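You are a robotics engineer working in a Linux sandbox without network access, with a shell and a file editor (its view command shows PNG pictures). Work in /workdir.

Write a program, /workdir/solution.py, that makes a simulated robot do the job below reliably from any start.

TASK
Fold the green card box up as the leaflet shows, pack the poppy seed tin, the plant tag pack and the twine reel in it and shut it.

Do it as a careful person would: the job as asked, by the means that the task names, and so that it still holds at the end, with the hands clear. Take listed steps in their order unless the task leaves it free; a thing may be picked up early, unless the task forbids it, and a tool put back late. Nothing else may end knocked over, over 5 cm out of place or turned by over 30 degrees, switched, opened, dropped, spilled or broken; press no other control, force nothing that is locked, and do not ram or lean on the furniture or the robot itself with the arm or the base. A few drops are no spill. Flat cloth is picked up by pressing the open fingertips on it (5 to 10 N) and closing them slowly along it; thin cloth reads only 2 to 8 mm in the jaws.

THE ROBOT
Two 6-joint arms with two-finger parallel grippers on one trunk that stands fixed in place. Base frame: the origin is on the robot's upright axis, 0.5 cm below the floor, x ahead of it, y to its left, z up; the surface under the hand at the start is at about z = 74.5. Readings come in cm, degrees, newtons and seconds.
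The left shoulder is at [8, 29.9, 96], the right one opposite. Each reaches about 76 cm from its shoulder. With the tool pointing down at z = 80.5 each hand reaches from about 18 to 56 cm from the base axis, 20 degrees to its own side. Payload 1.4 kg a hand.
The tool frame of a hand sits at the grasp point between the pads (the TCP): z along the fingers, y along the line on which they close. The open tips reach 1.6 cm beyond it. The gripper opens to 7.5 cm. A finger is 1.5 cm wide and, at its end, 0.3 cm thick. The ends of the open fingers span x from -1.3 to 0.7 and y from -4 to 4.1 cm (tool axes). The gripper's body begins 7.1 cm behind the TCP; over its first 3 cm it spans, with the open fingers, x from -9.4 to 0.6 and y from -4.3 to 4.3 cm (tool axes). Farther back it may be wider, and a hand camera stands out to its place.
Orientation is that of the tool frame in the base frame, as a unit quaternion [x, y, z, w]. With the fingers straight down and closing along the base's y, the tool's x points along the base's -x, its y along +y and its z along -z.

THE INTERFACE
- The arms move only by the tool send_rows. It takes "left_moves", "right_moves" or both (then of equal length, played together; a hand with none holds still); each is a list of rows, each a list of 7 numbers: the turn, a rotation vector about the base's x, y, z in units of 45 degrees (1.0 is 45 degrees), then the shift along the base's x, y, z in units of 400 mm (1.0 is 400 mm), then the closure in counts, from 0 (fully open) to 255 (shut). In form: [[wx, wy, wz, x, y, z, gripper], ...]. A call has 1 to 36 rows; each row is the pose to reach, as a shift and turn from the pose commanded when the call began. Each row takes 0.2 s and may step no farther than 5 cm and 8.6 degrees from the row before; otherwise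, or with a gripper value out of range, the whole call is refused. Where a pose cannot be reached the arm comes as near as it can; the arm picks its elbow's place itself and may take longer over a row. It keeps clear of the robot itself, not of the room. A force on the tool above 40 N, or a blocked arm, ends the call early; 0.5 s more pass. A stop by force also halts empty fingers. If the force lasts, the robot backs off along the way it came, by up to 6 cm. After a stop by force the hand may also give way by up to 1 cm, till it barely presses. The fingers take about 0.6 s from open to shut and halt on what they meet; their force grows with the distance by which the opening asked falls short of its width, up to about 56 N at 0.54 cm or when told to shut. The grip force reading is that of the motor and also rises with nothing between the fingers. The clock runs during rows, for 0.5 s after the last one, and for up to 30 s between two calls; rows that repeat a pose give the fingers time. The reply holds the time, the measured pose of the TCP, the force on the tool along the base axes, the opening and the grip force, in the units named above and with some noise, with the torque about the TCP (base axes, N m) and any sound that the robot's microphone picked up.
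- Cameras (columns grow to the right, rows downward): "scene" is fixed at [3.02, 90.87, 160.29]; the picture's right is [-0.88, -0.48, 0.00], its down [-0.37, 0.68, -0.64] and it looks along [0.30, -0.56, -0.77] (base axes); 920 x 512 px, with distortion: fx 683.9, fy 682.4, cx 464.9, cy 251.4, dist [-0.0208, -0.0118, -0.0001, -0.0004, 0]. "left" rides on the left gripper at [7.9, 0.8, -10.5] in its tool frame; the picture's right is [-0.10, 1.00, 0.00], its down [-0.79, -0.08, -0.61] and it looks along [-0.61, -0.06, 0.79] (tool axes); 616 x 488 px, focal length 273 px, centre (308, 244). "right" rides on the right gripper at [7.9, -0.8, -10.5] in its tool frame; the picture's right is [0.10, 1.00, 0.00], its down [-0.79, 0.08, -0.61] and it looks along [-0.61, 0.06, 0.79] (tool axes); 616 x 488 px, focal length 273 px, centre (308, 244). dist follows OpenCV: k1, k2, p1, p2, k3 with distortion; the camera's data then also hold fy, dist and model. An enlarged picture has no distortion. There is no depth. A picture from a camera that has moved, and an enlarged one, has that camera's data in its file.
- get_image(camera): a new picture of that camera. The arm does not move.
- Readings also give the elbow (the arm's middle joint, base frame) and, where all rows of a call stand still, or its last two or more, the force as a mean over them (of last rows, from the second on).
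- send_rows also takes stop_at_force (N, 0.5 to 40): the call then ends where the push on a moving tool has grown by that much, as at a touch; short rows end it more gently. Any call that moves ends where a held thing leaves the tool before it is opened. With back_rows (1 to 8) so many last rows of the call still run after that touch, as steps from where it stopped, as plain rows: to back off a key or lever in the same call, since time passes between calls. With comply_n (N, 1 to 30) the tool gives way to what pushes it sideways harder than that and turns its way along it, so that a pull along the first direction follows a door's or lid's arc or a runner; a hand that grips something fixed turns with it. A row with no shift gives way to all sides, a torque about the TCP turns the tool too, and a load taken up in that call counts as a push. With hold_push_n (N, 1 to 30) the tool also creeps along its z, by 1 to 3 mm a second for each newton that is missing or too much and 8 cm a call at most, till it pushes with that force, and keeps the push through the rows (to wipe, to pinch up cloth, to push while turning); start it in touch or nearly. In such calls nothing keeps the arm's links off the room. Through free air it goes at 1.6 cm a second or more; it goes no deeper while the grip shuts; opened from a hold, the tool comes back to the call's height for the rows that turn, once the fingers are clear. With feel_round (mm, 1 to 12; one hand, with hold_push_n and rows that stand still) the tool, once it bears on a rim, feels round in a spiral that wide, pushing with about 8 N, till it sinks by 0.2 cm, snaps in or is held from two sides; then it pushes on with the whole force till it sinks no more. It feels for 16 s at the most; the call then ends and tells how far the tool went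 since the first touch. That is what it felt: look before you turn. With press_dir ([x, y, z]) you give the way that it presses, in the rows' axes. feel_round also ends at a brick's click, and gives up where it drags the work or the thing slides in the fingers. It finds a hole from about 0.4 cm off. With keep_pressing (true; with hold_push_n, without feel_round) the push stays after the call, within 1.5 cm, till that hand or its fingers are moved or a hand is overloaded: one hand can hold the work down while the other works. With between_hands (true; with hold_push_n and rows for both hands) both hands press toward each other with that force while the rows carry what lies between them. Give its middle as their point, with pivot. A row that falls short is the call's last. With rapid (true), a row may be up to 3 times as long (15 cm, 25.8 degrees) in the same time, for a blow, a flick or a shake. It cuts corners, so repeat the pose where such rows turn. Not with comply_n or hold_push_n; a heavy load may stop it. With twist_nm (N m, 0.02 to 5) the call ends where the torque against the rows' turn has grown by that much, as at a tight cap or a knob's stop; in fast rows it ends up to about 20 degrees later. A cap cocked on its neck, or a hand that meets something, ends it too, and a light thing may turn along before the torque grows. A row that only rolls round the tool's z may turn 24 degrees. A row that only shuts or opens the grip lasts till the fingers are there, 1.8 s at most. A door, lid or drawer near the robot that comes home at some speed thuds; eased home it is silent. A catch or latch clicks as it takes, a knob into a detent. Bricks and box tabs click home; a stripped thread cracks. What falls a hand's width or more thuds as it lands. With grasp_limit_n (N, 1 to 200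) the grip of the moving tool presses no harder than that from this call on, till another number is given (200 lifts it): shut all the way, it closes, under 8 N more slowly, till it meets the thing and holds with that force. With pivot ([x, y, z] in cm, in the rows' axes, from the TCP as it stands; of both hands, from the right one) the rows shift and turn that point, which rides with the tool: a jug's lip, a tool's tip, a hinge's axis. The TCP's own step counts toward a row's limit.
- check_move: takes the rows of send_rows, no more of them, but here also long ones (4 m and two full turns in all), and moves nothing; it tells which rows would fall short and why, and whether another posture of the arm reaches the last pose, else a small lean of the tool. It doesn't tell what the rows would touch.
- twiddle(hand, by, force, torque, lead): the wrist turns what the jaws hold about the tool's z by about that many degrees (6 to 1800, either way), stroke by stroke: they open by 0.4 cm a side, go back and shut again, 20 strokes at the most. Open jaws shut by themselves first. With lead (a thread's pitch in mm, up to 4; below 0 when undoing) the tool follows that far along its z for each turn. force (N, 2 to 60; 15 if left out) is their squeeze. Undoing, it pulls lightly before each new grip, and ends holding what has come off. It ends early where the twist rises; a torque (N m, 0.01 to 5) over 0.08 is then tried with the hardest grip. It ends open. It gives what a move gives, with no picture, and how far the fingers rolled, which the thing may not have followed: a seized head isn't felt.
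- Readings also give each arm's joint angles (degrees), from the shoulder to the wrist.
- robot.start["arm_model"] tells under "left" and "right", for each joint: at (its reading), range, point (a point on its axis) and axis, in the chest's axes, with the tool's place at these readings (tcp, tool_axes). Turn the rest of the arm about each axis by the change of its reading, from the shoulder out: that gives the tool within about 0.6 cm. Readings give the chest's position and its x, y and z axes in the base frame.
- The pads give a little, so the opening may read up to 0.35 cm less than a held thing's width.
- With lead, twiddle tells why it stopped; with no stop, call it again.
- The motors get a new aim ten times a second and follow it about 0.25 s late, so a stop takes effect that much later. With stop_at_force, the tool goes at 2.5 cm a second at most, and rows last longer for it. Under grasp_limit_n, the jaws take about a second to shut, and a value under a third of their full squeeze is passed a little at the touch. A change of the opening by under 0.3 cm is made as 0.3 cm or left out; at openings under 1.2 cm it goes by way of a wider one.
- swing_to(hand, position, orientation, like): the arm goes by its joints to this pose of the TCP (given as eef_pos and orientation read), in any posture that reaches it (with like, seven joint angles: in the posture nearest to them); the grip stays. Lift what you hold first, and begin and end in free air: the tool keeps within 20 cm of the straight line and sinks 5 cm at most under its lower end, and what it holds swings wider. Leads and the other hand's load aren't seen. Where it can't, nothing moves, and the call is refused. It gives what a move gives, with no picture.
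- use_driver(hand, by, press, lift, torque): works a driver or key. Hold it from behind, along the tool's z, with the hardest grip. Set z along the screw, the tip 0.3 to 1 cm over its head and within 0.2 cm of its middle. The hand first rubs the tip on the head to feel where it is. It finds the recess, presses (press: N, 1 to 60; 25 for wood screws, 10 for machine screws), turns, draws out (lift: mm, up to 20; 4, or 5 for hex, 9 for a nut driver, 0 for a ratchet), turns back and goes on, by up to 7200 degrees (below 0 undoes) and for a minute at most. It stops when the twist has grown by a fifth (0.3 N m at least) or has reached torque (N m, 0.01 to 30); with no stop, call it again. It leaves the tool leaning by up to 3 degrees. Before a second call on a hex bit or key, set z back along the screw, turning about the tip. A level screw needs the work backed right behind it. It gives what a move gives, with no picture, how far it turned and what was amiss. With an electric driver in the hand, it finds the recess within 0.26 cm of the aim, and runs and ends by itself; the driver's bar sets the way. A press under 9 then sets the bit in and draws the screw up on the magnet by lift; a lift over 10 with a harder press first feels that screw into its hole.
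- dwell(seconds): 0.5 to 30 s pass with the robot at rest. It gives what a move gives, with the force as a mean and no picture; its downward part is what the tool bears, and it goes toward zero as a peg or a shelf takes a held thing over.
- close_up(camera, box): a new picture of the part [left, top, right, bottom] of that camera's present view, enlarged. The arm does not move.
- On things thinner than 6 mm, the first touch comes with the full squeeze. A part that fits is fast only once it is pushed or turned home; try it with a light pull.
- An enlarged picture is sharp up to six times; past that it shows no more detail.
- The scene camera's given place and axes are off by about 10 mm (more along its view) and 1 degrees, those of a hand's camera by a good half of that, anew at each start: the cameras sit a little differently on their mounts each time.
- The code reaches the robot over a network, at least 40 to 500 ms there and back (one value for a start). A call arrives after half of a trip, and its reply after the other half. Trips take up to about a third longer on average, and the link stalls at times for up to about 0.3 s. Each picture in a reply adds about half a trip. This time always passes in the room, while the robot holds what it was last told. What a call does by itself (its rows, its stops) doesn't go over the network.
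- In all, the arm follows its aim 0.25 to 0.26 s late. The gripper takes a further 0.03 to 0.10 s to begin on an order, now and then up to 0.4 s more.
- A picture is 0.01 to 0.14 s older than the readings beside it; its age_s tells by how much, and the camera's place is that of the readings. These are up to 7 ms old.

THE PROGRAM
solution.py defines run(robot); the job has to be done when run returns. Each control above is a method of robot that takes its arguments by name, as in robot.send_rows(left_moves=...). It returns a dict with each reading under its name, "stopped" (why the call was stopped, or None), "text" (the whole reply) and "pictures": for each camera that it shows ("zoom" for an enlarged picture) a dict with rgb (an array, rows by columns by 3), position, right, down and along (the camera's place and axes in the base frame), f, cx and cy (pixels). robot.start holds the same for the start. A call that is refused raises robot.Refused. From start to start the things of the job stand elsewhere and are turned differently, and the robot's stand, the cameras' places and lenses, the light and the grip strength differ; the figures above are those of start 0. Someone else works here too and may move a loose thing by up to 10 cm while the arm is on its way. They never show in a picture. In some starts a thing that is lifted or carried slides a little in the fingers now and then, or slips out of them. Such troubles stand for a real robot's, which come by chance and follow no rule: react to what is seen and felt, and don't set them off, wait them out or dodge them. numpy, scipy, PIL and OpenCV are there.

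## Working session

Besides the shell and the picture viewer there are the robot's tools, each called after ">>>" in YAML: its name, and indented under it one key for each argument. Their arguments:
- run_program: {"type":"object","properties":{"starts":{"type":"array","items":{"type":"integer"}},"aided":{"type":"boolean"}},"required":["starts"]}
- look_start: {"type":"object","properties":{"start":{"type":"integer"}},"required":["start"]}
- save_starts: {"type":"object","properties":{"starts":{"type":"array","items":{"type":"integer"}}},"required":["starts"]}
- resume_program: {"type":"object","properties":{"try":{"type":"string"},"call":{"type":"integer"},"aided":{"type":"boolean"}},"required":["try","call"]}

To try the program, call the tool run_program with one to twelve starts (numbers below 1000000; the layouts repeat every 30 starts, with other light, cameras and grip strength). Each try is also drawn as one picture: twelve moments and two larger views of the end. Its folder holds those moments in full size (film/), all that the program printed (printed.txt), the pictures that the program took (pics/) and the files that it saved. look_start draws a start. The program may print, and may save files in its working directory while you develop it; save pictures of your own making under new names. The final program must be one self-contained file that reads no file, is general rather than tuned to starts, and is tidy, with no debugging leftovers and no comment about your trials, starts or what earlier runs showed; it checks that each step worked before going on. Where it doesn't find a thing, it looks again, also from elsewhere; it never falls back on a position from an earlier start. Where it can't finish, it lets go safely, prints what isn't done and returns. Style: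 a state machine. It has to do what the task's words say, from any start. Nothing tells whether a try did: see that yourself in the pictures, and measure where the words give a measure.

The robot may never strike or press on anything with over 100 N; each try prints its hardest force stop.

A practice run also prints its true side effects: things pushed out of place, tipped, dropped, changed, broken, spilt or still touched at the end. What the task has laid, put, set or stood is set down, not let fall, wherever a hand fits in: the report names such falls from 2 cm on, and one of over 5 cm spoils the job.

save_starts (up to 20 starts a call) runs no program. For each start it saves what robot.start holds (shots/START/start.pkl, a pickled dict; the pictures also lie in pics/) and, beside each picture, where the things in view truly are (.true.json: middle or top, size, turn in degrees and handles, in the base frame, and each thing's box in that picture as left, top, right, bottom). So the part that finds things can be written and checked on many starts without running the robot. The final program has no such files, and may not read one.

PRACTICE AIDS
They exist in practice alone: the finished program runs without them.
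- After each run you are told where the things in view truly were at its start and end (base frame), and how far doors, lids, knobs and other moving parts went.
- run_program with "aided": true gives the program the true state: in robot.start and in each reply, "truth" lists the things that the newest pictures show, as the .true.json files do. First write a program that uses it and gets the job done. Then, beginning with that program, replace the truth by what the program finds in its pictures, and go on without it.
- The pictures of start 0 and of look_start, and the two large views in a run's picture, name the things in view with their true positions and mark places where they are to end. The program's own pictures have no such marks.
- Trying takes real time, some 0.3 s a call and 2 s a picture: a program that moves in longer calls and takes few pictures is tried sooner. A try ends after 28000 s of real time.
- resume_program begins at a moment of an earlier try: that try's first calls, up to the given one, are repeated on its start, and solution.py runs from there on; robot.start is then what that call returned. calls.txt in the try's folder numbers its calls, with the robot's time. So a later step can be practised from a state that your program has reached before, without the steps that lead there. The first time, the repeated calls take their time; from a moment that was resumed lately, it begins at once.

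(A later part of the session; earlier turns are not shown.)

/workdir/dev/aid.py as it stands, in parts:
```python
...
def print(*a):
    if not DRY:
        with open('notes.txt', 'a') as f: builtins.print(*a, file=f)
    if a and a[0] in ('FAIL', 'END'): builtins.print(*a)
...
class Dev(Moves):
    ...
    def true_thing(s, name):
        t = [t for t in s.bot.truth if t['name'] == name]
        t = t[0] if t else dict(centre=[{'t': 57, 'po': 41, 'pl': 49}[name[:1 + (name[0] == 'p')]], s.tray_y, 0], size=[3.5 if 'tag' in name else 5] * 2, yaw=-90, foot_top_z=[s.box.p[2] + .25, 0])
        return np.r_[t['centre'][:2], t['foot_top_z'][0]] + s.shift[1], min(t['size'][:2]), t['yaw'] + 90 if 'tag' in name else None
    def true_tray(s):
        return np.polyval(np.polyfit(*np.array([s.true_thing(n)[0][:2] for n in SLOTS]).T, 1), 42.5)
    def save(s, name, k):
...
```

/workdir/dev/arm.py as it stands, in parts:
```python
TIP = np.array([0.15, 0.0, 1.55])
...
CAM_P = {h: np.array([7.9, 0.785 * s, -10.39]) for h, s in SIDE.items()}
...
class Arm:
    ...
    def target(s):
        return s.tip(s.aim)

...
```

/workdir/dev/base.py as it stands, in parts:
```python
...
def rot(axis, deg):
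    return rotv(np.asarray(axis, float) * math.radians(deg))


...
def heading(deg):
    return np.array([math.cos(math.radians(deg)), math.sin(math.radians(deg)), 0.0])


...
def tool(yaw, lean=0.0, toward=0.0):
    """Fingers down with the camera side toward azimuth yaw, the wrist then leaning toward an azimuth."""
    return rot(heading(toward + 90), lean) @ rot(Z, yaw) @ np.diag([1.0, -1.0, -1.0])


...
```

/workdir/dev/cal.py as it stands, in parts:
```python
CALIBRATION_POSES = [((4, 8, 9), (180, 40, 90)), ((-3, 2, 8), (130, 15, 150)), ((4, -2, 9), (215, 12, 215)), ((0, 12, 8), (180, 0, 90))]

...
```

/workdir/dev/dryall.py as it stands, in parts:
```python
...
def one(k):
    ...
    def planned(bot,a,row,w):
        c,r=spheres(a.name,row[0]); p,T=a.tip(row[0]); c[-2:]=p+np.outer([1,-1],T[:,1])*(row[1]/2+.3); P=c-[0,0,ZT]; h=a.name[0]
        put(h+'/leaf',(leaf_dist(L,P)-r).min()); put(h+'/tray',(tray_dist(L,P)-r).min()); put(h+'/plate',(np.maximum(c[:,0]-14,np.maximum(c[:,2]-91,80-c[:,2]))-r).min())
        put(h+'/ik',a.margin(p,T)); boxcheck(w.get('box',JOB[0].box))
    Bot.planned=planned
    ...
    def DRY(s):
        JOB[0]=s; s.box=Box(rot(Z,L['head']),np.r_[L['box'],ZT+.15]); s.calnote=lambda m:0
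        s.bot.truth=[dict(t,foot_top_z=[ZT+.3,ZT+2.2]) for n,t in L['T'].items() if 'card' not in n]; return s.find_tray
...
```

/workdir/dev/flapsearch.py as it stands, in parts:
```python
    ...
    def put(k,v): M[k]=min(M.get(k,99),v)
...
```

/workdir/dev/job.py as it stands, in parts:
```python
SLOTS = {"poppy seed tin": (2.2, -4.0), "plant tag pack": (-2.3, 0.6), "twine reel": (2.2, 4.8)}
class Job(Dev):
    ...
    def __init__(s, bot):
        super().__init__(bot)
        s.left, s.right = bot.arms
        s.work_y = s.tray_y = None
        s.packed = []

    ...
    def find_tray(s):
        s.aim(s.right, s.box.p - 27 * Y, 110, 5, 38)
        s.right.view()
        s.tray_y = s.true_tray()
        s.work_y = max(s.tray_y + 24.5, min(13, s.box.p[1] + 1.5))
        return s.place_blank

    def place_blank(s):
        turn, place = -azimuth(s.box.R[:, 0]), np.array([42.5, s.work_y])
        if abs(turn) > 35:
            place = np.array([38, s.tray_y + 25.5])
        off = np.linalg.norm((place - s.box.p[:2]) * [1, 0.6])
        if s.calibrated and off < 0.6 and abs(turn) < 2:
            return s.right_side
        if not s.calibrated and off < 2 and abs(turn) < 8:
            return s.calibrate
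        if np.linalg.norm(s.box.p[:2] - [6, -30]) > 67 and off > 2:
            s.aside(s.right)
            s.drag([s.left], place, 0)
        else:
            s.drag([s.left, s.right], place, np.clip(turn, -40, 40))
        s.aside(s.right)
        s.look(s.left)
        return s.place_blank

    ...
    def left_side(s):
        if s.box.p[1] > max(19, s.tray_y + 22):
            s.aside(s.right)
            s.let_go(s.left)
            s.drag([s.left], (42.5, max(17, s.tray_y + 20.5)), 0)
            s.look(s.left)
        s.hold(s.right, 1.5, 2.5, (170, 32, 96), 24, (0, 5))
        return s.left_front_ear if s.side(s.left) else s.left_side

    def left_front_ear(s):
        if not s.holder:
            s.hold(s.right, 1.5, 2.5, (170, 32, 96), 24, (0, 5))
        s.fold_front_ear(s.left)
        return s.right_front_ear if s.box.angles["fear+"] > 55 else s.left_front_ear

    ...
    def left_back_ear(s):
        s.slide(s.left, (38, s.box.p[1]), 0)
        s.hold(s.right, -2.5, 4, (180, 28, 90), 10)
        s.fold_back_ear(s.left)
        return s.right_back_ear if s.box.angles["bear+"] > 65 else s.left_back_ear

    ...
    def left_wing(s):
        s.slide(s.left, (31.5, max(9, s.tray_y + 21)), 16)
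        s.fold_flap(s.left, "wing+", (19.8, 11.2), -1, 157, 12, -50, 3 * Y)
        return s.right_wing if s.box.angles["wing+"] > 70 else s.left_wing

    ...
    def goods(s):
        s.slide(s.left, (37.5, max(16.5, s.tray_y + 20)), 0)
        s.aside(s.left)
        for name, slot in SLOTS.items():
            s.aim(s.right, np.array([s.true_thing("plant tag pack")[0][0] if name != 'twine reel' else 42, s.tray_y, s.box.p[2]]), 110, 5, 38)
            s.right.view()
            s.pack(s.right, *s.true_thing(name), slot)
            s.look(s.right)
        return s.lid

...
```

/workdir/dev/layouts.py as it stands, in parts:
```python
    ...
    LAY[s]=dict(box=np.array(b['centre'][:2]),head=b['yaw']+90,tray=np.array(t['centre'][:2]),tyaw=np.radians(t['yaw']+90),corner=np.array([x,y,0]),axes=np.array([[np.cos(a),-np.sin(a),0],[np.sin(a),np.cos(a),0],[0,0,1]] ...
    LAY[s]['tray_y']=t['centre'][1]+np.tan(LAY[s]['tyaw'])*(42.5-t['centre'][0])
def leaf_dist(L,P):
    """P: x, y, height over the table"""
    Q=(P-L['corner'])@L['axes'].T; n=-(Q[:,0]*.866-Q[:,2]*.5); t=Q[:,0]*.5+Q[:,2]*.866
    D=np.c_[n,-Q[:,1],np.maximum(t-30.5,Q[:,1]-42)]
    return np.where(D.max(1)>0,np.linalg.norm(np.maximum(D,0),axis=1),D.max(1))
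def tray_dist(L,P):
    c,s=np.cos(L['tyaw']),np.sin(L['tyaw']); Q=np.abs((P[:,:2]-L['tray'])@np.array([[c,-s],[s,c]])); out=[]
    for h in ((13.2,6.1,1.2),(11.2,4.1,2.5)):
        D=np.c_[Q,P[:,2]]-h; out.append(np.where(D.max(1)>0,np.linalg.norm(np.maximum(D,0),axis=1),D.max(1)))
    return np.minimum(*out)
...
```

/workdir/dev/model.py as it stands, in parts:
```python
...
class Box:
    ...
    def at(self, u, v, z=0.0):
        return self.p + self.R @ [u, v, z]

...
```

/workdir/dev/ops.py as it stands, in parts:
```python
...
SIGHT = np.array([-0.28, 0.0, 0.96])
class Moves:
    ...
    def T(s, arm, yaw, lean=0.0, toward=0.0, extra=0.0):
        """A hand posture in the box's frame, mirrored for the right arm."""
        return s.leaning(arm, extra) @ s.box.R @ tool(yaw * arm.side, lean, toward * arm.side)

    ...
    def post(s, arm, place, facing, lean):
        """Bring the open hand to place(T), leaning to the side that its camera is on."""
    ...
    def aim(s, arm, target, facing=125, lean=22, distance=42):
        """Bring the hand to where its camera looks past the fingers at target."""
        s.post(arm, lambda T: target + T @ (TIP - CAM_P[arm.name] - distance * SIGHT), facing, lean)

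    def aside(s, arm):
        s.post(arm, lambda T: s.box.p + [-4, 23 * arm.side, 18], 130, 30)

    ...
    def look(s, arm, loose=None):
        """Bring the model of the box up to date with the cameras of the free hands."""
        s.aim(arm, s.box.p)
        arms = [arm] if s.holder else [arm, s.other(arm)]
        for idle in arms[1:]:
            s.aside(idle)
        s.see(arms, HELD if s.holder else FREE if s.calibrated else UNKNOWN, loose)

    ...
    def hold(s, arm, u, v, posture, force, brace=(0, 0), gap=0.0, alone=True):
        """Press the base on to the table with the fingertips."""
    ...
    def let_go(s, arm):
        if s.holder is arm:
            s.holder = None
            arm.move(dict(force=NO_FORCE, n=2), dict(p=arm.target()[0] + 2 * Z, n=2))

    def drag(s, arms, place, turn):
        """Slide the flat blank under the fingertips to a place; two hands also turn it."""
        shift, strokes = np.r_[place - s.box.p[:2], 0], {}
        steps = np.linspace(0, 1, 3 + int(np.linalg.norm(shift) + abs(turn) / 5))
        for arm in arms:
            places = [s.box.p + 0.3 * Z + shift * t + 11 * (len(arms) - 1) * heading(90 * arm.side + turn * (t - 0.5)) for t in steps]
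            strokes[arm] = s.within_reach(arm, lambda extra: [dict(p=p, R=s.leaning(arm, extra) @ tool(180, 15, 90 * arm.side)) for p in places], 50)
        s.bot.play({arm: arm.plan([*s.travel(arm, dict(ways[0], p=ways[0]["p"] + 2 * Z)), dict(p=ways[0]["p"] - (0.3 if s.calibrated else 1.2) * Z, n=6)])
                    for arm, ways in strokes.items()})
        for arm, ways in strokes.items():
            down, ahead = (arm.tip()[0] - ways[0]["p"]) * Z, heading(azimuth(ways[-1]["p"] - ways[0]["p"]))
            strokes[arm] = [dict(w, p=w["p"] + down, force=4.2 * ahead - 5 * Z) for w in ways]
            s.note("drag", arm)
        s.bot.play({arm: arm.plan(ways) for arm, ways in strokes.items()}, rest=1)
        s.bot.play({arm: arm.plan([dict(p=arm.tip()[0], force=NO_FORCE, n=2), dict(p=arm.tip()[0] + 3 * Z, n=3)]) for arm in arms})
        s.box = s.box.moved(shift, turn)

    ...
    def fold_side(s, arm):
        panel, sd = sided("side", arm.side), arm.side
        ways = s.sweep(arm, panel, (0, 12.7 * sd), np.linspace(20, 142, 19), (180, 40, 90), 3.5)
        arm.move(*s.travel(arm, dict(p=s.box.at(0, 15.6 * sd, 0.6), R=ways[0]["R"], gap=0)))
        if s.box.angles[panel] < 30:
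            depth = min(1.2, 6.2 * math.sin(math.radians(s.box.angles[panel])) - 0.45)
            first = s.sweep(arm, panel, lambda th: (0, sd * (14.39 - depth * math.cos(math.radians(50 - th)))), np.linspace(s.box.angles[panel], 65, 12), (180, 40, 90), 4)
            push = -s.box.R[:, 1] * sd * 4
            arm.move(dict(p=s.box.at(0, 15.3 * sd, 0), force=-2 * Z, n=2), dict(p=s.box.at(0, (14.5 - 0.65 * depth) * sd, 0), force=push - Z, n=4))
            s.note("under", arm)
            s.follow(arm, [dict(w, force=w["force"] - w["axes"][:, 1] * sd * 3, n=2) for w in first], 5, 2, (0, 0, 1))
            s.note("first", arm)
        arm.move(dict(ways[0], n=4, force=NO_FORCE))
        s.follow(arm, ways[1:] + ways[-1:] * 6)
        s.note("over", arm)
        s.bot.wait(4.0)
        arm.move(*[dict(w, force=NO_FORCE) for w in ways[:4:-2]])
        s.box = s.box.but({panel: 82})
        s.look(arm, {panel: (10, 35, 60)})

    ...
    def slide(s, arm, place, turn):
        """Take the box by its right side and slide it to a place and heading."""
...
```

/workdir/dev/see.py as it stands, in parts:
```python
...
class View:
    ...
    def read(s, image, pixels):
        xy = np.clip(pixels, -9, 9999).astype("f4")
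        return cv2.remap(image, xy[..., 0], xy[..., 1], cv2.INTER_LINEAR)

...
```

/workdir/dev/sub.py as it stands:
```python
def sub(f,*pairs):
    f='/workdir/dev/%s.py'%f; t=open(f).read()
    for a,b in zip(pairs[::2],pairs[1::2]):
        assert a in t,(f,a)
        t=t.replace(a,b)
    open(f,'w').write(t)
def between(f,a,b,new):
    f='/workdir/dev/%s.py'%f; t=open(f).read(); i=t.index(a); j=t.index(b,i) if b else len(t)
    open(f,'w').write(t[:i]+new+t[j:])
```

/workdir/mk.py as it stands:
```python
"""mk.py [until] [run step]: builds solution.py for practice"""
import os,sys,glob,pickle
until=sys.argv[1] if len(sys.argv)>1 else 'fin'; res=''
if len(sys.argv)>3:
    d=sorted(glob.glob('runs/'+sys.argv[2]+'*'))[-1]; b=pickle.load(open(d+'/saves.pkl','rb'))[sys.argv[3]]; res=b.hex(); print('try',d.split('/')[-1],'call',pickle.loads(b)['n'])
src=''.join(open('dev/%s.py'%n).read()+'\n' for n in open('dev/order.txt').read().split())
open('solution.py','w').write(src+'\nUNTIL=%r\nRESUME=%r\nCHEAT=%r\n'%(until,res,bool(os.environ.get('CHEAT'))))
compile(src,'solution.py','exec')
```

```bash
cd /workdir && sed -i 's/; s.calnote=lambda m:0/; Dev.calnote=lambda s,m:0/' dev/dryall.py && time OMP_NUM_THREADS=1 python3 dev/dryall.py | cut -c1-330
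```

```text
find_tray box/leaf 22:-1.3,14:-1.1,2:-0.7,23:-0.6+7
place_blank l/leaf 2:-6.1,20:-4.6,19:-2.7,0:-1.5+1 | r/tray 16:-0.8,12:-0.6,24:-0.5,5:-0.1+16 | box/leaf 28:-1.9,22:-1.3,2:-0.7,15:0.1+1 | box/tray 13:-0.0
calibrate l/leaf 20:-4.8,2:-3.2,19:-1.6,0:-1.2+2 | box/leaf 22:-1.3,2:-0.7,28:-0.4,15:0.1
right_side box/leaf 28:-1.9,22:-1.3,2:-0.7,15:0.1
left_side box/leaf 28:-1.9,22:-1.3,2:-0.7,15:0.1 | box/tray 7:-1.0,5:-0.8,8:-0.8,13:0.2 | l/leaf 20:-5.2,2:-3.6,19:-2.6,0:-2.1+2
left_front_ear box/leaf 28:-1.9,22:-1.3,2:-0.7,15:0.1 | box/tray 7:-1.0,5:-0.8,8:-0.8,13:0.2
right_front_ear box/leaf 28:-1.9,22:-1.3,2:-0.7,15:0.1 | box/tray 7:-1.0,5:-0.8,8:-0.8,13:0.2 | l/leaf 2:0.0
front_crease l/leaf 2:-1.5,20:1.3 | box/leaf 28:-1.9,22:-1.3,2:-0.7,15:0.1 | box/tray 7:-1.0,5:-0.8,8:-0.8,13:0.2
front_wall l/leaf 2:-0.9,28:0.9 | box/leaf 28:-1.9,22:-1.3,2:-0.7,15:0.1 | box/tray 7:-1.0,5:-0.8,8:-0.8,13:0.2
front_tabs box/leaf 28:-1.9,22:-1.3,2:-0.7,15:0.1 | box/tray 7:-1.0,5:-0.8,8:-0.8,13:0.2 | l/leaf 2:-0.9,28:0.9
left_back_ear box/leaf 28:-1.9,22:-1.3,2:-0.7,15:0.1 | box/tray 5:-1.0,7:-1.0,13:-1.0,8:-1.0+1 | l/leaf 2:-3.9,20:-1.7,6:0.7,28:1.2
right_back_ear box/leaf 28:-1.5,22:-1.2,2:-0.1 | box/tray 7:-1.0,13:-1.0,5:-0.9,8:-0.9+1
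back_wall l/leaf 2:-0.0 | l/plate 0:0.7,13:0.7,17:0.7,25:0.7+26 | l/ik 19:0.2,4:0.3,16:0.6,5:0.6+7 | box/leaf 28:-1.5,22:-1.2,2:-0.1 | box/tray 7:-1.0,13:-1.0,5:-0.9,8:-0.9+1
left_wing l/leaf 2:0.8
right_wing l/plate 7:1.4,13:1.4,25:1.4,0:1.4+22
goods r/tray 1:-1.8,11:-1.8,15:-1.8,3:-1.8+22 | r/plate 2:-2.9,22:-1.5,28:-0.8,10:-0.5+4 | box/leaf 28:-0.1,2:0.4
lid r/tray 25:0.8,0:0.8,20:1.3,6:1.3 | box/leaf 28:-0.1,2:0.4 | l/leaf 2:-1.4,28:0.5,20:0.5
4 FAIL left_wing the left hand cannot reach [12. 37. 90.] ['left_wing', 'fold_flap', 'look', 'aim', 'post', 'within_reach'] [31.5 23.  74.6]
5 FAIL left_wing the left hand cannot reach [12. 36. 89.] ['left_wing', 'fold_flap', 'look', 'aim', 'post', 'within_reach'] [31.5 21.6 74.6]
8 FAIL left_wing the left hand cannot reach [12. 36. 89.] ['left_wing', 'fold_flap', 'look', 'aim', 'post', 'within_reach'] [31.5 21.5 74.6]
19 FAIL left_wing the left hand cannot reach [12. 37. 90.] ['left_wing', 'fold_flap', 'look', 'aim', 'post', 'within_reach'] [31.5 23.2 74.6]
real	0m43.749s
user	1m23.096s
sys	0m0.216s
```

```bash
cd /workdir/dev && python3 - <<'E'
from sub import *
sub('layouts',"LAY[s]['tray_y']=t['centre'][1]+np.tan(LAY[s]['tyaw'])*(42.5-t['centre'][0])","""LAY[s]['tray_y']=t['centre'][1]+13*abs(np.sin(LAY[s]['tyaw']))
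    L=LAY[s]; h=np.radians(L['head']); C=np.array([(0,14.4),(6.3,14.4),(9.7,14.2),(11.7,13.2),(16.2,13.2),(21.4,13.2),(27.5,7.6)])@np.array([[np.cos(h),np.sin(h)],[-np.sin(h),np.cos(h)]])+L['box']
    Q=(np.c_[C,0*C[:,0]]-L['corner'])@L['axes'].T; Q=Q[(Q[:,0]>-1)&(Q[:,0]<20)]
    if len(Q): L['corner']=L['corner']+[0,max(0,Q[:,1].max()+1),0]""")
sub('aid',"return np.polyval(np.polyfit(*np.array([s.true_thing(n)[0][:2] for n in SLOTS]).T, 1), 42.5)","P = np.array([s.true_thing(n)[0][:2] for n in SLOTS]); return np.polyval(np.polyfit(*P.T, 1), P[:, 0].mean() + np.array([-13, 13])).max()")
sub('job','''        s.work_y = max(s.tray_y + 24.5, min(13, s.box.p[1] + 1.5))
''','','s.work_y = s.tray_y = None','s.tray_y = None','np.array([42.5, s.work_y])','np.array([37, s.tray_y + 23.8])','[38, s.tray_y + 25.5]','[38, s.tray_y + 25]',
'''        if s.box.p[1] > max(19, s.tray_y + 22):
            s.aside(s.right)
            s.let_go(s.left)
            s.drag([s.left], (42.5, max(17, s.tray_y + 20.5)), 0)
            s.look(s.left)
''','','''        if not s.holder:
            s.hold(s.right, 1.5, 2.5, (170, 32, 96), 24, (0, 5))
''','''        s.slide(s.left, (42.5, s.tray_y + 20.5), 0)
        s.hold(s.right, 1.5, 2.5, (170, 32, 96), 24, (0, 5))
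''','(38, s.box.p[1])','(35, s.tray_y + 21)','max(16.5, s.tray_y + 20)','max(10, s.tray_y + 19)','s.tray_y + 21)), 16','s.tray_y + 20)), 16','s.tray_y + 22)','s.tray_y + 21)')
sub('ops','''            places = [s.box.p + 0.3 * Z + shift * t + 11 * (len(arms) - 1) * heading(90 * arm.side + turn * (t - 0.5)) for t in steps]''',
'''            places = [s.box.p + shift * t + rot(Z, turn * (t - 0.5)) @ [-4.5, 11 * arm.side * (len(arms) - 1), 0.3] for t in steps]''',
'''        s.post(arm, lambda T: target + T @ (TIP - CAM_P[arm.name] - distance * SIGHT), facing, lean)''',
'''        s.post(arm, lambda T: target + T @ (TIP - CAM_P[arm.name] - distance * SIGHT), facing - np.clip(3.5 * (39 - target[0]), 0, 45), lean)''',
's.box.p + [-4, 23 * arm.side, 18], 130','np.maximum(s.box.p + [-4, 23 * arm.side, 18], [31, -50, 0]), 130')
E
cd .. && CHEAT=1 python3 mk.py && OMP_NUM_THREADS=1 python3 dev/dryall.py | cut -c1-330
```

```text
find_tray box/leaf 3:0.4
place_blank l/leaf 20:-2.0 | r/tray 19:0.1,0:1.0,16:1.0,12:1.1+8 | r/plate 5:1.3 | box/leaf 3:0.6 | box/tray 3:0.6
calibrate l/leaf 20:-0.1,2:1.3
left_side l/leaf 20:-0.5,2:0.9
left_back_ear l/leaf 2:0.7
back_wall l/plate 0:0.7,25:0.7,17:0.7,16:0.7+24 | l/ik 7:0.2,19:0.2,13:0.2,8:0.2+5
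left_wing l/leaf 2:0.8
right_wing l/plate 1:1.4,2:1.4,6:1.4,10:1.4+16
goods r/tray 3:-1.8,2:-1.8,9:-1.8,15:-1.8+16 | r/plate 2:-0.7,22:1.1
lid r/tray 6:0.8,2:0.8,20:1.2
0 FAIL left_wing the left hand cannot reach [18. 38. 91.] ['left_wing', 'fold_flap', 'look', 'aim', 'post', 'within_reach'] [31.5 18.7 74.6]
4 FAIL back_wall the left hand cannot reach [17. 39. 92.] ['back_wall', 'tilt_back', 'look', 'aim', 'post', 'within_reach'] [32.  21.7 74.6]
5 FAIL back_wall the left hand cannot reach [17. 39. 92.] ['back_wall', 'tilt_back', 'look', 'aim', 'post', 'within_reach'] [32.  21.1 74.6]
7 FAIL back_wall the left hand cannot reach [17. 38. 91.] ['back_wall', 'tilt_back', 'look', 'aim', 'post', 'within_reach'] [32.  20.3 74.6]
8 FAIL back_wall the left hand cannot reach [17. 39. 92.] ['back_wall', 'tilt_back', 'look', 'aim', 'post', 'within_reach'] [32.  20.9 74.6]
13 FAIL back_wall the left hand cannot reach [17. 38. 91.] ['back_wall', 'tilt_back', 'look', 'aim', 'post', 'within_reach'] [32.  20.2 74.6]
16 FAIL left_wing the left hand cannot reach [18. 37. 91.] ['left_wing', 'fold_flap', 'look', 'aim', 'post', 'within_reach'] [31.5 17.3 74.6]
17 FAIL back_wall the left hand cannot reach [18. 37. 91.] ['back_wall', 'tilt_back', 'look', 'aim', 'post', 'within_reach'] [32.  18.1 74.6]
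19 FAIL back_wall the left hand cannot reach [17. 39. 91.] ['back_wall', 'tilt_back', 'look', 'aim', 'post', 'within_reach'] [32.  20.4 74.6]
25 FAIL left_wing the left hand cannot reach [18. 38. 91.] ['left_wing', 'fold_flap', 'look', 'aim', 'post', 'within_reach'] [31.5 19.3 74.6]
```

```bash
cd /workdir/dev && python3 - <<'E'
from sub import *
sub('ops',"distance * SIGHT), facing - np.clip(3.5 * (39 - target[0]), 0, 45), lean)","distance * SIGHT), facing, lean)",
'''looks past the fingers at target."""
''','''looks past the fingers at target."""
        distance = min(distance, 9 + math.hypot(target[0] - 6, target[1] - 30 * arm.side))
''','tool(180, 15, 90 * arm.side)','tool(180 + 20 * arm.side, 15, 90 * arm.side)')
sub('job','np.array([37, s.tray_y + 23.8])','np.array([36.5, s.tray_y + 23.8])')
sub('cal','((4, 8, 9), (180, 40, 90))','((2, 7, 9), (180, 40, 90))')
sub('ops','(0, 12.7 * sd)','(-1, 12.7 * sd)','s.box.at(0, 15.6','s.box.at(-1, 15.6','lambda th: (0, sd *','lambda th: (-1, sd *','s.box.at(0, 15.3','s.box.at(-1, 15.3','s.box.at(0, (14.5','s.box.at(-1, (14.5')
E
cd .. && CHEAT=1 python3 mk.py && OMP_NUM_THREADS=1 python3 dev/dryall.py | cut -c1-330
```

```text
find_tray box/leaf 3:0.4
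place_blank l/leaf 20:-1.7 | r/tray 13:-0.5,0:0.0,25:0.0,16:0.1+23 | r/plate 5:1.2 | box/leaf 3:0.6 | box/tray 3:0.6
left_side l/leaf 20:0.8
left_back_ear l/leaf 2:0.7
back_wall l/plate 0:0.7,25:0.7,17:0.7,16:0.7+26 | l/ik 7:0.2,19:0.2,13:0.2,8:0.2+5
left_wing l/leaf 2:0.8
right_wing l/plate 4:1.3,5:1.3,8:1.3,19:1.3+26
goods r/tray 3:-1.8,2:-1.8,5:-1.8,9:-1.8+26 | r/plate 2:-0.7,25:0.7,0:1.0,22:1.1
lid r/tray 6:0.8,0:0.8,2:0.8,19:0.8+2
```

```bash
cd /workdir && python3 - <<'E'
t=open('dev/dryall.py').read()
t=t.replace("        put(h+'/ik',","        if os.environ.get('WHY')==bot.tag:\n            for nm,d in (('leaf',leaf_dist(L,P)-r),('tray',tray_dist(L,P)-r)):\n                if d.min()<1: print(k,h,nm,d.argmin(),d.min().round(1),p.round(1),T[:,2].round(2),file=sys.stderr)\n        put(h+'/ik',")
open('dev/dryall.py','w').write(t)
E
WHY=place_blank python3 dev/dryall.py 20 2>&1 | head -20 | cut -c1-200;  WHY=lid python3 dev/dryall.py 6 2>&1 | head -4 | cut -c1-200
```

```text
20 l leaf 10 0.3 [39.1 29.9 77. ] [ 0.   -0.26 -0.97]
20 l leaf 10 -0.0 [39.1 29.9 76.4] [-0.   -0.26 -0.97]
20 l leaf 10 -0.3 [39.1 29.9 75.9] [-0.   -0.26 -0.97]
20 l leaf 10 -0.5 [39.1 29.9 75.4] [-0.   -0.26 -0.97]
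20 l leaf 10 -0.8 [39.1 29.9 74.8] [-0.   -0.26 -0.97]
20 l leaf 10 -1.1 [39.1 29.9 74.3] [-0.   -0.26 -0.97]
20 l leaf 10 -1.3 [39.1 29.9 73.8] [-0.   -0.26 -0.97]
20 l leaf 10 -1.7 [39.1 29.9 73. ] [-0.   -0.26 -0.97]
20 l leaf 10 -1.1 [38.3 29.6 73. ] [-0.   -0.26 -0.97]
20 l leaf 10 -0.5 [37.5 29.2 73. ] [-0.   -0.26 -0.97]
20 l leaf 10 0.2 [36.7 28.9 73. ] [ 0.   -0.26 -0.97]
20 l leaf 10 0.8 [35.9 28.6 73. ] [-0.   -0.26 -0.97]
20 r tray 17 1.0 [30.2  2.1 71.5] [-0.    0.26 -0.97]
20 r tray 17 0.4 [28.9  0.9 70.9] [-0.    0.26 -0.97]
place_blank l/leaf 20:-1.7 | r/tray 20:0.4
left_side l/leaf 20:0.8
back_wall l/plate 20:0.8
right_wing l/plate 20:1.4
goods r/tray 20:-1.8
lid r/tray 20:1.2
6 r tray 15 0.8 [31.7  3.5 79.5] [ 0.47  0.67 -0.57]
6 r tray 15 0.8 [31.7  3.5 79.5] [ 0.47  0.67 -0.57]
6 r tray 15 0.8 [31.7  3.5 79.5] [ 0.47  0.67 -0.57]
6 r tray 15 0.8 [31.7  3.5 79.5] [ 0.47  0.67 -0.57]
```

```bash
cd /workdir/dev && python3 - <<'E'
from sub import *
sub('ops','tool(180 + 20 * arm.side, 15','tool(180 - 12 * arm.side, 15','[-4.5, 11 *','[-5.5, 11 *')
sub('job','max(10, s.tray_y + 19)','max(10, s.tray_y + 20)')
E
cd .. && CHEAT=1 python3 mk.py goods
```

```text
(no output)
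```

>>> run_program:
  starts: [2,28,4]
  aided: true

```text
start 2: the program ran to its end; ended at 214 s after 185 calls; force stops 0; side effects: none; picture: runs/072_start2/film.png
truly, at the start (base frame, cm): green card box middle [40.4, 12.1, 75.1], turned -95.0 degrees; poppy seed tin middle [23.1, -12.8, 76.2], turned -96.0 degrees; green card box inside top [40.6, 12.1, 75.2], turned -95.0 degrees; plant tag pack middle [31.8, -13.7, 76.3], turned -92.0 degrees; twine reel middle [40.4, -14.6, 76.3], turned -96.0 degrees; green card box front wall middle [31.4, 12.9, 75.1], turned to -0.0 degrees (shut 90.0, open 0.0); green card box wall top middle [28.7, 13.2, 75.1], turned to -0.0 degrees (shut 90.0, open 0.0); green card box inner wall middle [26.1, 13.4, 75.1], turned to 0.0 degrees (shut 90.0, open 0.0); green card box right front ear middle [30.1, 1.0, 75.1], turned to -0.0 degrees (shut 90.0, open 0.0); green card box right side middle [39.3, 0.1, 75.1], turned to 0.0 degrees (shut 90.0, open 0.0); goods tray middle [31.8, -13.7, 75.5], turned -96.0 degrees; green card box left front ear middle [32.3, 24.9, 75.1], turned to -0.0 degrees (shut 90.0, open 0.0); green card box left side middle [41.5, 24.1, 75.1], turned to 0.0 degrees (shut 90.0, open 0.0); green card box back wall middle [49.4, 11.3, 75.1], turned to -0.0 degrees (shut 90.0, open 0.0); green card box right back ear middle [48.2, -0.6, 75.1], turned to 0.0 degrees (shut 90.0, open 0.0); green card box left back ear middle [50.4, 23.2, 75.1], turned to 0.0 degrees (shut 90.0, open 0.0)
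truly, at the end (base frame, cm): green card box middle [36.7, 11.8, 75.1], turned -88.0 degrees; poppy seed tin middle [23.1, -12.8, 76.2], turned -96.0 degrees; green card box inside top [36.9, 11.8, 75.2], turned -88.0 degrees; plant tag pack middle [31.8, -13.7, 76.3], turned -92.0 degrees; twine reel middle [40.4, -14.6, 76.3], turned -96.0 degrees; goods tray middle [31.8, -13.7, 75.5], turned -96.0 degrees; green card box right front ear middle [28.0, -0.5, 75.1], turned to 0.0 degrees (shut 90.0, open 0.0); green card box right side middle [37.2, -0.2, 75.1], turned to -0.0 degrees (shut 90.0, open 0.0); green card box left front ear middle [27.0, 23.4, 75.1], turned to -0.0 degrees (shut 90.0, open 0.0); green card box right back ear middle [46.2, 0.2, 75.1], turned to 0.0 degrees (shut 90.0, open 0.0); green card box left side middle [36.2, 23.8, 75.1], turned to 0.0 degrees (shut 90.0, open 0.0); green card box front wall middle [27.7, 11.5, 75.1], turned to 0.0 degrees (shut 90.0, open 0.0); green card box wall top middle [25.0, 11.3, 75.1], turned to 0.0 degrees (shut 90.0, open 0.0); green card box inner wall middle [22.3, 11.2, 75.1], turned to 0.0 degrees (shut 90.0, open 0.0); green card box left back ear middle [45.1, 24.2, 75.1], turned to 0.0 degrees (shut 90.0, open 0.0); green card box right lid wing middle [54.9, 1.6, 75.1], turned to 0.0 degrees (shut 90.0, open 0.0)
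truly, parts that move: green card box front wall turns from 90 (shut) to 0 (open) degrees: -0 at the start, -0 to -0 on the way, 0 at the end; green card box wall top turns from 90 (shut) to 0 (open) degrees: -0 at the start, -0 to -0 on the way, 0 at the end; green card box inner wall turns from 90 (shut) to 0 (open) degrees: 0 at the start, 0 to 0 on the way, 0 at the end; green card box right front ear turns from 90 (shut) to 0 (open) degrees: -0 at the start, -0 to -0 on the way, 0 at the end; green card box right side turns from 90 (shut) to 0 (open) degrees: 0 at the start, 0 to 0 on the way, -0 at the end; green card box left front ear turns from 90 (shut) to 0 (open) degrees: -0 at the start, -0 to 0.1 on the way, -0 at the end; green card box left side turns from 90 (shut) to 0 (open) degrees: 0 at the start, 0 to 0 on the way, 0 at the end; green card box back wall turns from 90 (shut) to 0 (open) degrees: -0 at the start, -0 to -0 on the way, 0 at the end
FAIL place_blank Trouble('tries')

start 28: the program ran to its end; ended at 238 s after 185 calls; force stops 0; side effects: none; picture: runs/072_start28/film.png
truly, at the start (base frame, cm): green card box middle [40.0, 6.4, 75.0], turned -91.0 degrees; poppy seed tin middle [28.1, -20.3, 76.2], turned -92.0 degrees; green card box inside top [40.1, 6.4, 75.1], turned -91.0 degrees; plant tag pack middle [36.7, -20.7, 76.1], turned -88.0 degrees; twine reel middle [45.2, -21.0, 76.2], turned -92.0 degrees; green card box inner wall middle [25.6, 6.6, 75.0], turned to 0.0 degrees (shut 90.0, open 0.0); green card box wall top middle [28.3, 6.6, 75.0], turned to -0.0 degrees (shut 90.0, open 0.0); green card box front wall middle [30.9, 6.6, 75.0], turned to -0.0 degrees (shut 90.0, open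 0.0); goods tray middle [36.7, -20.7, 75.4], turned -92.0 degrees; green card box left front ear middle [30.9, 18.6, 75.0], turned to -0.0 degrees (shut 90.0, open 0.0); green card box right front ear middle [30.6, -5.4, 75.0], turned to -0.0 degrees (shut 90.0, open 0.0); green card box left side middle [40.2, 18.4, 75.0], turned to 0.0 degrees (shut 90.0, open 0.0); green card box right side middle [39.8, -5.6, 75.0], turned to 0.0 degrees (shut 90.0, open 0.0); green card box back wall middle [49.0, 6.3, 75.0], turned to -0.0 degrees (shut 90.0, open 0.0); green card box left back ear middle [49.1, 18.3, 75.0], turned to 0.0 degrees (shut 90.0, open 0.0); green card box right back ear middle [48.8, -5.7, 75.0], turned to 0.0 degrees (shut 90.0, open 0.0)
truly, at the end (base frame, cm): green card box middle [35.0, 3.8, 75.0], turned -90.0 degrees; poppy seed tin middle [28.1, -20.3, 76.2], turned -92.0 degrees; green card box inside top [35.2, 3.8, 75.1], turned -90.0 degrees; plant tag pack middle [36.7, -20.7, 76.1], turned -88.0 degrees; twine reel middle [45.2, -21.0, 76.2], turned -92.0 degrees; goods tray middle [36.7, -20.7, 75.4], turned -92.0 degrees; green card box right side middle [35.0, -8.2, 75.0], turned to -0.0 degrees (shut 90.0, open 0.0); green card box right front ear middle [25.7, -8.2, 75.0], turned to 0.1 degrees (shut 90.0, open 0.0); green card box right back ear middle [44.0, -8.1, 75.0], turned to 0.0 degrees (shut 90.0, open 0.0); green card box left front ear middle [25.7, 15.8, 75.0], turned to 0.0 degrees (shut 90.0, open 0.0); green card box left side middle [35.0, 15.9, 75.0], turned to 0.0 degrees (shut 90.0, open 0.0); green card box front wall middle [26.0, 3.8, 75.0], turned to 0.0 degrees (shut 90.0, open 0.0); green card box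 wall top middle [23.3, 3.8, 75.0], turned to 0.0 degrees (shut 90.0, open 0.0); green card box inner wall middle [20.6, 3.8, 75.0], turned to 0.0 degrees (shut 90.0, open 0.0); green card box left back ear middle [43.9, 15.8, 75.0], turned to 0.0 degrees (shut 90.0, open 0.0); green card box right lid wing middle [52.8, -7.1, 75.0], turned to 0.0 degrees (shut 90.0, open 0.0)
truly, parts that move: green card box inner wall turns from 90 (shut) to 0 (open) degrees: 0 at the start, 0 to 0 on the way, 0 at the end; green card box wall top turns from 90 (shut) to 0 (open) degrees: -0 at the start, -0 to -0 on the way, 0 at the end; green card box front wall turns from 90 (shut) to 0 (open) degrees: -0 at the start, -0 to -0 on the way, 0 at the end; green card box left front ear turns from 90 (shut) to 0 (open) degrees: -0 at the start, -0 to 0.1 on the way, 0 at the end; green card box right front ear turns from 90 (shut) to 0 (open) degrees: -0 at the start, -0 to 0.1 on the way, 0.1 at the end; green card box left side turns from 90 (shut) to 0 (open) degrees: 0 at the start, 0 to 0 on the way, 0 at the end; green card box right side turns from 90 (shut) to 0 (open) degrees: 0 at the start, 0 to 0 on the way, -0 at the end; green card box back wall turns from 90 (shut) to 0 (open) degrees: -0 at the start, -0 to -0 on the way, -0 at the end
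FAIL place_blank Trouble('tries')

start 4: the program ran to its end; ended at 574 s after 482 calls; force stops 1, the hardest at 56 N; side effects: none; picture: runs/072_start4/film.png
truly, at the start (base frame, cm): green card box middle [45.6, 27.3, 73.5], turned -94.0 degrees; poppy seed tin middle [33.5, -1.8, 74.6], turned -86.0 degrees; green card box inside top [45.8, 27.3, 73.6], turned -94.0 degrees; plant tag pack middle [41.8, -1.1, 74.6], turned -82.0 degrees; twine reel middle [50.1, -0.5, 74.7], turned -86.0 degrees; moisture meter middle [27.9, -55.1, 90.3], turned 94.0 degrees; green card box front wall middle [36.6, 27.9, 73.5], turned to -0.0 degrees (shut 90.0, open 0.0); green card box wall top middle [33.9, 28.1, 73.5], turned to -0.0 degrees (shut 90.0, open 0.0); green card box inner wall middle [31.3, 28.3, 73.5], turned to 0.0 degrees (shut 90.0, open 0.0); seedling tray middle [55.2, -57.3, 92.5], turned 94.0 degrees; green card box left front ear middle [37.2, 39.9, 73.5], turned to -0.0 degrees (shut 90.0, open 0.0); green card box left side middle [46.4, 39.3, 73.5], turned to 0.0 degrees (shut 90.0, open 0.0); green card box right front ear middle [35.6, 16.0, 73.5], turned to -0.0 degrees (shut 90.0, open 0.0); green card box right side middle [44.8, 15.3, 73.5], turned to 0.0 degrees (shut 90.0, open 0.0); green card box back wall middle [54.6, 26.7, 73.5], turned to -0.0 degrees (shut 90.0, open 0.0); green card box left back ear middle [55.4, 38.7, 73.5], turned to 0.0 degrees (shut 90.0, open 0.0)
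truly, at the end (base frame, cm): green card box middle [42.8, 14.7, 73.5], turned -74.0 degrees; poppy seed tin middle [32.0, -2.8, 74.6], turned -92.0 degrees; green card box inside top [43.0, 14.7, 73.6], turned -74.0 degrees; plant tag pack middle [40.3, -3.1, 74.6], turned -88.0 degrees; twine reel middle [48.8, -3.1, 74.7], turned -92.0 degrees; green card box left side middle [39.9, 24.8, 75.6], turned to 66.3 degrees (shut 90.0, open 0.0); green card box left back ear middle [48.5, 27.3, 75.6], turned to 0.9 degrees (shut 90.0, open 0.0); green card box back wall middle [51.5, 17.2, 73.5], turned to -0.0 degrees (shut 90.0, open 0.0); green card box right front ear middle [38.1, 5.4, 76.5], turned to 74.0 degrees (shut 90.0, open 0.0); green card box left front ear middle [33.9, 20.4, 76.8], turned to 76.7 degrees (shut 90.0, open 0.0); green card box inner wall middle [34.5, 12.2, 79.5], turned to 64.4 degrees (shut 90.0, open 0.0); green card box wall top middle [33.3, 11.9, 77.3], turned to 11.8 degrees (shut 90.0, open 0.0); green card box left lid wing middle [56.9, 30.2, 73.8], turned to 1.2 degrees (shut 90.0, open 0.0); green card box front wall middle [35.0, 12.4, 75.3], turned to 49.0 degrees (shut 90.0, open 0.0); green card box right side middle [45.7, 4.8, 75.7], turned to 74.1 degrees (shut 90.0, open 0.0); goods tray middle [40.2, -3.2, 73.9], turned -93.0 degrees
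truly, parts that move: green card box front wall turns from 90 (shut) to 0 (open) degrees: -0 at the start, -0 to 90.6 on the way, 49 at the end; green card box wall top turns from 90 (shut) to 0 (open) degrees: -0 at the start, -5.3 to 98.6 on the way, 11.8 at the end; green card box inner wall turns from 90 (shut) to 0 (open) degrees: 0 at the start, 0 to 110.4 on the way, 64.4 at the end; green card box left front ear turns from 90 (shut) to 0 (open) degrees: -0 at the start, -15.8 to 133 on the way, 76.7 at the end; green card box left side turns from 90 (shut) to 0 (open) degrees: 0 at the start, 0 to 141.8 on the way, 66.3 at the end; green card box right front ear turns from 90 (shut) to 0 (open) degrees: -0 at the start, -6.5 to 115.2 on the way, 74 at the end; green card box right side turns from 90 (shut) to 0 (open) degrees: 0 at the start, 0 to 137.6 on the way, 74.1 at the end; green card box back wall turns from 90 (shut) to 0 (open) degrees: -0 at the start, -0.8 to 2.8 on the way, -0 at the end
FAIL front_tabs Trouble('stopped in row 8 (left hand): the force on the tool passed its limit at 56 N (the readings are from after the stop); the commanded pose is now the measured one')
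```

```bash
cd /workdir && grep -v "sight" runs/072_start2/notes.txt | head -30 | cut -c1-150; grep "LOOK" runs/072_start28/notes.txt | cut -c1-60 | tr '\n' ';'; echo; grep -v "sight" runs/072_start4/notes.txt | sed -n '/== right_side/,$p' | cut -c1-190
```

```text
== find_blank 1 0 t 0.0
9 LOOK 0 632/673 [40.6 13.1 74.9] -5 err [ 0.16  0.99 -0.16] 0.1 
== find_tray 1 9 t 8.3
== place_blank 1 12 t 11.2
14 drag l [-6.  10.8  0.2] e [-0.   0.1  1.1] F [ 0  2 10] g 0.0 box (40.4, 12.1, -5.0, 0)
14 drag r [ -5.2 -11.    0.6] e [-0.2  0.3  1.5] F [ 0 -3  9] g 0.0
24 LOOK 1 642/680 [35.7 11.2 75. ] 0 err [ 0.19  0.88 -0.06] -0.2 
== place_blank 2 24 t 26.9
== calibrate 1 24 t 26.9
CAL 0.49 [-0.24 -0.05 -0.17] -0.0 [array([ 0.2, -0.6,  0.8,  0.2,  0.8,  1.7,  0.5,  0. , -0.1, -0.8, -0.3,  0.4]), array([ 0.9, -0.2,  0.6, -0.1,  1.
62 LOOK 2 626/664 [35.2 10.  74.9] 1 err [-0.05 -0.18  0.  ] -0.1 
== find_tray 2 62 t 68.4
== place_blank 3 65 t 71.4
67 drag l [-5.7 11.   0.4] e [-0.3 -0.   0.4] F [0 2 8] g 0.0 box (35.5, 10.3, 0.0, 0)
67 drag r [ -5.8 -10.9   0.4] e [-0.2  0.1  0.4] F [-1 -2  5] g 0.0
77 LOOK 3 629/661 [36.7 11.  74.9] -3 err [-0.08 -0.2   0.  ] 0.1 
== place_blank 4 77 t 86.2
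79 drag l [-5.9 10.7  0.4] e [-0.1 -0.1  0.4] F [0 1 7] g 0.0 box (37.0, 11.3, -3.0, 0)
79 drag r [ -5.2 -11.    0.4] e [-0.   0.1  0.4] F [0 0 3] g 0.0
89 LOOK 4 629/658 [36.4 11.3 74.9] 3 err [-0.   -0.22  0.  ] 0.2 
== place_blank 5 89 t 100.5
91 drag l [-5.4 11.1  0.4] e [-0.2 -0.   0.4] F [-1  0  7] g 0.0 box (36.7, 11.6, 3.0, 0)
91 drag r [ -5.7 -10.7   0.4] e [-0.   0.2  0.4] F [0 0 4] g 0.0
101 LOOK 5 632/665 [36.4 10.6 74.9] -6 err [-0.05 -0.21  0.  ] 0.1 
== place_blank 6 101 t 114.2
103 drag l [-6.1 10.7  0.4] e [-0.1  0.   0.4] F [-1  2  7] g 0.0 box (36.7, 10.8, -6.0, 0)
103 drag r [ -4.9 -11.1   0.4] e [0.  0.1 0.4] F [ 0 -2  4] g 0.0
113 LOOK 6 629/656 [36.2 11.5 74.9] 2 err [-0.04 -0.21  0.  ] 0.2 
== place_blank 7 113 t 128.2
115 drag l [-5.4 11.1  0.4] e [-0.1 -0.   0.4] F [0 2 8] g 0.0 box (36.5, 11.8, 2.0, 0)
9 LOOK 0 668/703 [40.1  6.3 75.1] 1 err [ 0.17 -0.15  0.08] ;24 LOOK 1 656/686 [35.7  3.6 75.2] 1 err [ 0.25 -0.35  0.26];62 LOOK 2 648/674 [35.2  5.1 74.9] 1 err [-0.05 -0.09 -0.  ];77 LOOK 3 650/674 [37.6  5.1 74.9] 1 err [-0.01 -0.03 -0.  ];89 LOOK 4 634/656 [34.9  5.  74.9] 3 err [-0.02 -0.13  0.  ];101 LOOK 5 650/674 [38.   5.2 74.9] 1 err [-0.07 -0.01 -0.  ;113 LOOK 6 637/661 [35.4  4.7 74.9] 1 err [-0.02 -0.12  0.  ;125 LOOK 7 645/672 [37.4  4.7 74.9] -2 err [-0.04 -0.03 -0. ;137 LOOK 8 636/658 [34.8  5.  74.9] 1 err [-0.01 -0.14  0.  ;149 LOOK 9 649/675 [37.8  5.  74.9] 0 err [-0.06 -0.01 -0.  ;161 LOOK 10 634/657 [34.9  4.9 74.9] 2 err [-0.01 -0.15  0. ;173 LOOK 11 650/676 [37.8  5.1 74.9] 1 err [-0.04 -0.02 -0. ;185 LOOK 12 634/657 [34.8  5.  74.9] 3 err [ 0.01 -0.12  0. ;
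== right_side 1 153 t 181.3
163 bite r [ -1.7 -11.8   0.7] e [-0.2  0.4  0.4] F [ -4 -16   2] g 4.09 box (34.7, 23.3, 0.0, 0)
179 prise r [ -1.8 -11.2   2.8] e [-0.3 -0.  -0.4] F [ -2 -17   3] g 4.12 side- 27
185 LOOK 10 263/320 [35.9 22.9 73.5] -1 err [-0.07 -0.    0.  ] -0.0 side- 9/9
189 under r [ -1.1 -13.9   0.1] e [-0.1  0.2  0.1] F [-4 -6  3] g 0.0 side- 9 box (34.7, 23.3, -1.0, 0)
203 first r [ -1.1 -11.3   3.8] e [-0.1  0.5  0.2] F [ 0 -5 -2] g 0.0 side- 66
221 over r [-0.4 -6.4  3.1] e [0.6 1.  1.1] F [-2 -4  6] g 0.0 fear- -6 side- 137 bear- -6 box (34.7, 23.2, -1.0, 0)
227 LOOK 11 343/472 [35.9 22.9 73.5] -1 err [-0.13  0.05  0.  ] 0.2 side- 79/81
== left_side 1 227 t 253.9
241 bite l [-1.5 12.1  0.6] e [0.  0.  0.3] F [ 0 13  1] g 4.09 fear- -1 side- 81 bear- -1
249 prise l [-1.5  7.1  3.6] e [ 0.  -4.1  0.3] F [ 1  0 -1] g 4.0 side+ 7
255 LOOK 12 275/389 [35.8 22.8 73.5] -1 err [-0.18 -0.09  0.  ] -0.2 side+ 8/7
263 bite l [-1.6 12.   0.6] e [-0.1 -0.2  0.3] F [ 2 14 -1] g 4.1 box (34.7, 23.3, 0.0, 0)
271 prise l [-1.4  8.9  3.3] e [ 0.1 -2.3  0.1] F [ 2  6 -1] g 4.03 side+ 70 box (34.7, 23.2, 0.0, 0)
277 LOOK 13 246/398 [35.7 22.8 73.5] -1 err [-0.26 -0.11  0.  ] -0.2 side+ 36/36
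297 over l [-0.8  7.8  2. ] e [0.2 0.5 0. ] F [0 9 9] g 0.0 fear+ -13 side+ 141 bear+ -13 box (34.7, 23.3, 0.0, 0)
303 LOOK 14 291/434 [35.8 22.9 73.5] -1 err [-0.24 -0.11  0.  ] -0.1 side+ 82/83
== left_front_ear 1 303 t 336.8
309 pinch l [  0.  -10.1   2.2] e [ 0.  -0.1 -0.3] F [-1  0  2] g 0.22 fear+ -3 side+ 83 side- 89 bear+ -3 box (34.7, 22.9, 0.0, 0)
319 LOOK 15 787/937 [42.  19.8 73.5] 0 err [-0.37  0.03 -0.  ] -0.1 
335 ear l [-4.4  4.   2.7] e [0.4 0.1 0.1] F [-4  0  2] g 3.01 fear+ 133 side+ 90 side- 81 box (41.1, 20.1, 1.0, 0)
341 LOOK 16 303/450 [42.2 19.8 73.5] 0 err [-0.19 -0.09  0.  ] 0.2 fear+ -2/75
== right_front_ear 1 341 t 396.7
359 ear r [-4.4 -2.9  4. ] e [0.3 1.1 1.2] F [-4 -2  1] g 2.93 fear+ 75 side+ 83 fear- 111 side- 85 box (41.1, 20.2, 1.0, 0)
365 LOOK 17 316/454 [42.1 19.9 73.5] 0 err [-0.16  0.01  0.  ] 0.3 fear- 62/63
== front_crease 1 365 t 428.6
371 pinch l [-4.1  9.9  1.4] e [ 0.1  0.  -0.2] F [2 0 2] g 0.2 side+ 84 fear- 63 side- 81 box (41.0, 20.1, 1.0, 0)
373 tilt l [-7.3  9.8  2.6] e [-0.9 -0.  -0.2] F [ 1 -1  6] g 0.2 front 49 top 1 inner 1 fear+ 82 fear- 71 side- 70 back -1 box (37.0, 20.0, 0.0, 49)
384 LOOK 18 798/989 [42.  19.9 73.5] 1 err [-0.37 -0.   -0.  ] -0.1 front 25/25
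== front_wall 1 384 t 462.1
CHECK 387 right hand would fall short: row 10, 11, 12, 13 (row 10: the arm would meet the robot's body; short by 1.7 cm and 1.0 degrees; no clear posture reaches the last pose from here; it 
CHECK 388 right hand would fall short: row 10, 11, 12, 13 (row 10: the arm would meet the robot's body; short by 0.8 cm and 0.0 degrees; no clear posture reaches the last pose from here; it 
398 clamp l [4.2 7.2 0.6] e [-0.3  0.  -0.2] F [ 1  5 25] g 5.35 front 80 top 7 inner 6 fear+ 89 side+ 92 fear- 85 side- 69 back 0 bear+ 5 box (41.1, 20.2, 1.0, 0)
408 roll r [-5.5 -5.2  3. ] e [-0.   0.1  0.9] F [-2 -1 11] g 2.75 front 90 top 99 inner 38 fear+ 90 side+ 91 fear- 90 side- 90 bear+ 1
410 low r [-5.8 -5.4  0.9] e [-0.4 -0.1 -1.1] F [1 1 7] g 2.74 top 98 inner 58
412 squeeze r [-6.6 -5.3  0.9] e [-0.3 -0.   0.3] F [ 1 -1 10] g 0.85 top 70 inner 110 side+ 90
== front_tabs 1 420 t 500.5
424 press r [-4.  -2.7  3.1] e [-0.3  0.2 -0.1] F [ 1 -1 10] g 0.0 front 89 inner 105 side- 89 box (41.2, 20.2, 1.0, 0)
426 press r [-4.2 -2.9  2.8] e [-0.5  0.  -0.4] F [ 4  0 19] g 0.0
428 press r [-4.6 -3.2  2. ] e [-0.8 -0.3 -1.2] F [ 5 -2 26] g 0.0
441 LOOK 19 727/997 [42.2 19.8 73.5] 1 err [-0.25 -0.04 -0.  ] -0.0 fear+ 90/83 fear- 90/83 front 50/52 top 39/51 inner 75/62
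== front_wall 2 441 t 524.0
449 clamp l [4.  7.2 0.6] e [-0.5 -0.  -0.2] F [ 0  5 25] g 5.42 front 64 top 49 inner 60 fear+ 89 side+ 92 fear- 85 side- 84 bear+ 5 box (41.2, 20.1, 1.0, 0)
455 roll r [-6.1 -5.4  2.8] e [-0.6 -0.1  0.8] F [-2 -2 11] g 4.97 front 69 top 33 inner 78 fear+ 86 side+ 84 fear- 86 side- 83 bear+ 1
457 low r [-6.2 -5.4  2.5] e [-0.8 -0.1  0.4] F [-2 -4 15] g 4.99 front 70 inner 80 side- 84
459 squeeze r [-6.5 -5.1  2.4] e [-0.2  0.2  1.8] F [ 0 -3 15] g 4.79 top 20 inner 94 side+ 85 side- 85
== front_tabs 2 467 t 556.5
471 press r [-7.4 -5.8  2.5] e [-3.7 -2.9 -0.7] F [-9 -8 18] g 4.72 front 43 top 10 inner 102 fear+ 79 side+ 83 fear- 77 side- 81 wing+ 1 box (41.2, 20.6, 0.0, 0)
473 press r [-7.6 -5.8  2.2] e [-3.9 -2.9 -1. ] F [-6 -6 28] g 4.72 front 42 top 11
475 press r [-8.7 -6.3  0.2] e [-5.  -3.4 -3. ] F [-2 -1 32] g 4.72 front 25 top 30 inner 93 fear+ 77 side+ 84 fear- 75 side- 86
TEXT 482 ['stops so far: 1, the hardest at 56 N', 'stopped in row 8 (left hand): the force on the tool passed its limit at 56 N (the readings are from after the stop)']
FAIL front_tabs Trouble('stopped in row 8 (left hand): the force on the tool passed its limit at 56 N (the readings are from after the stop); the commanded pose is now the measured one')
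```

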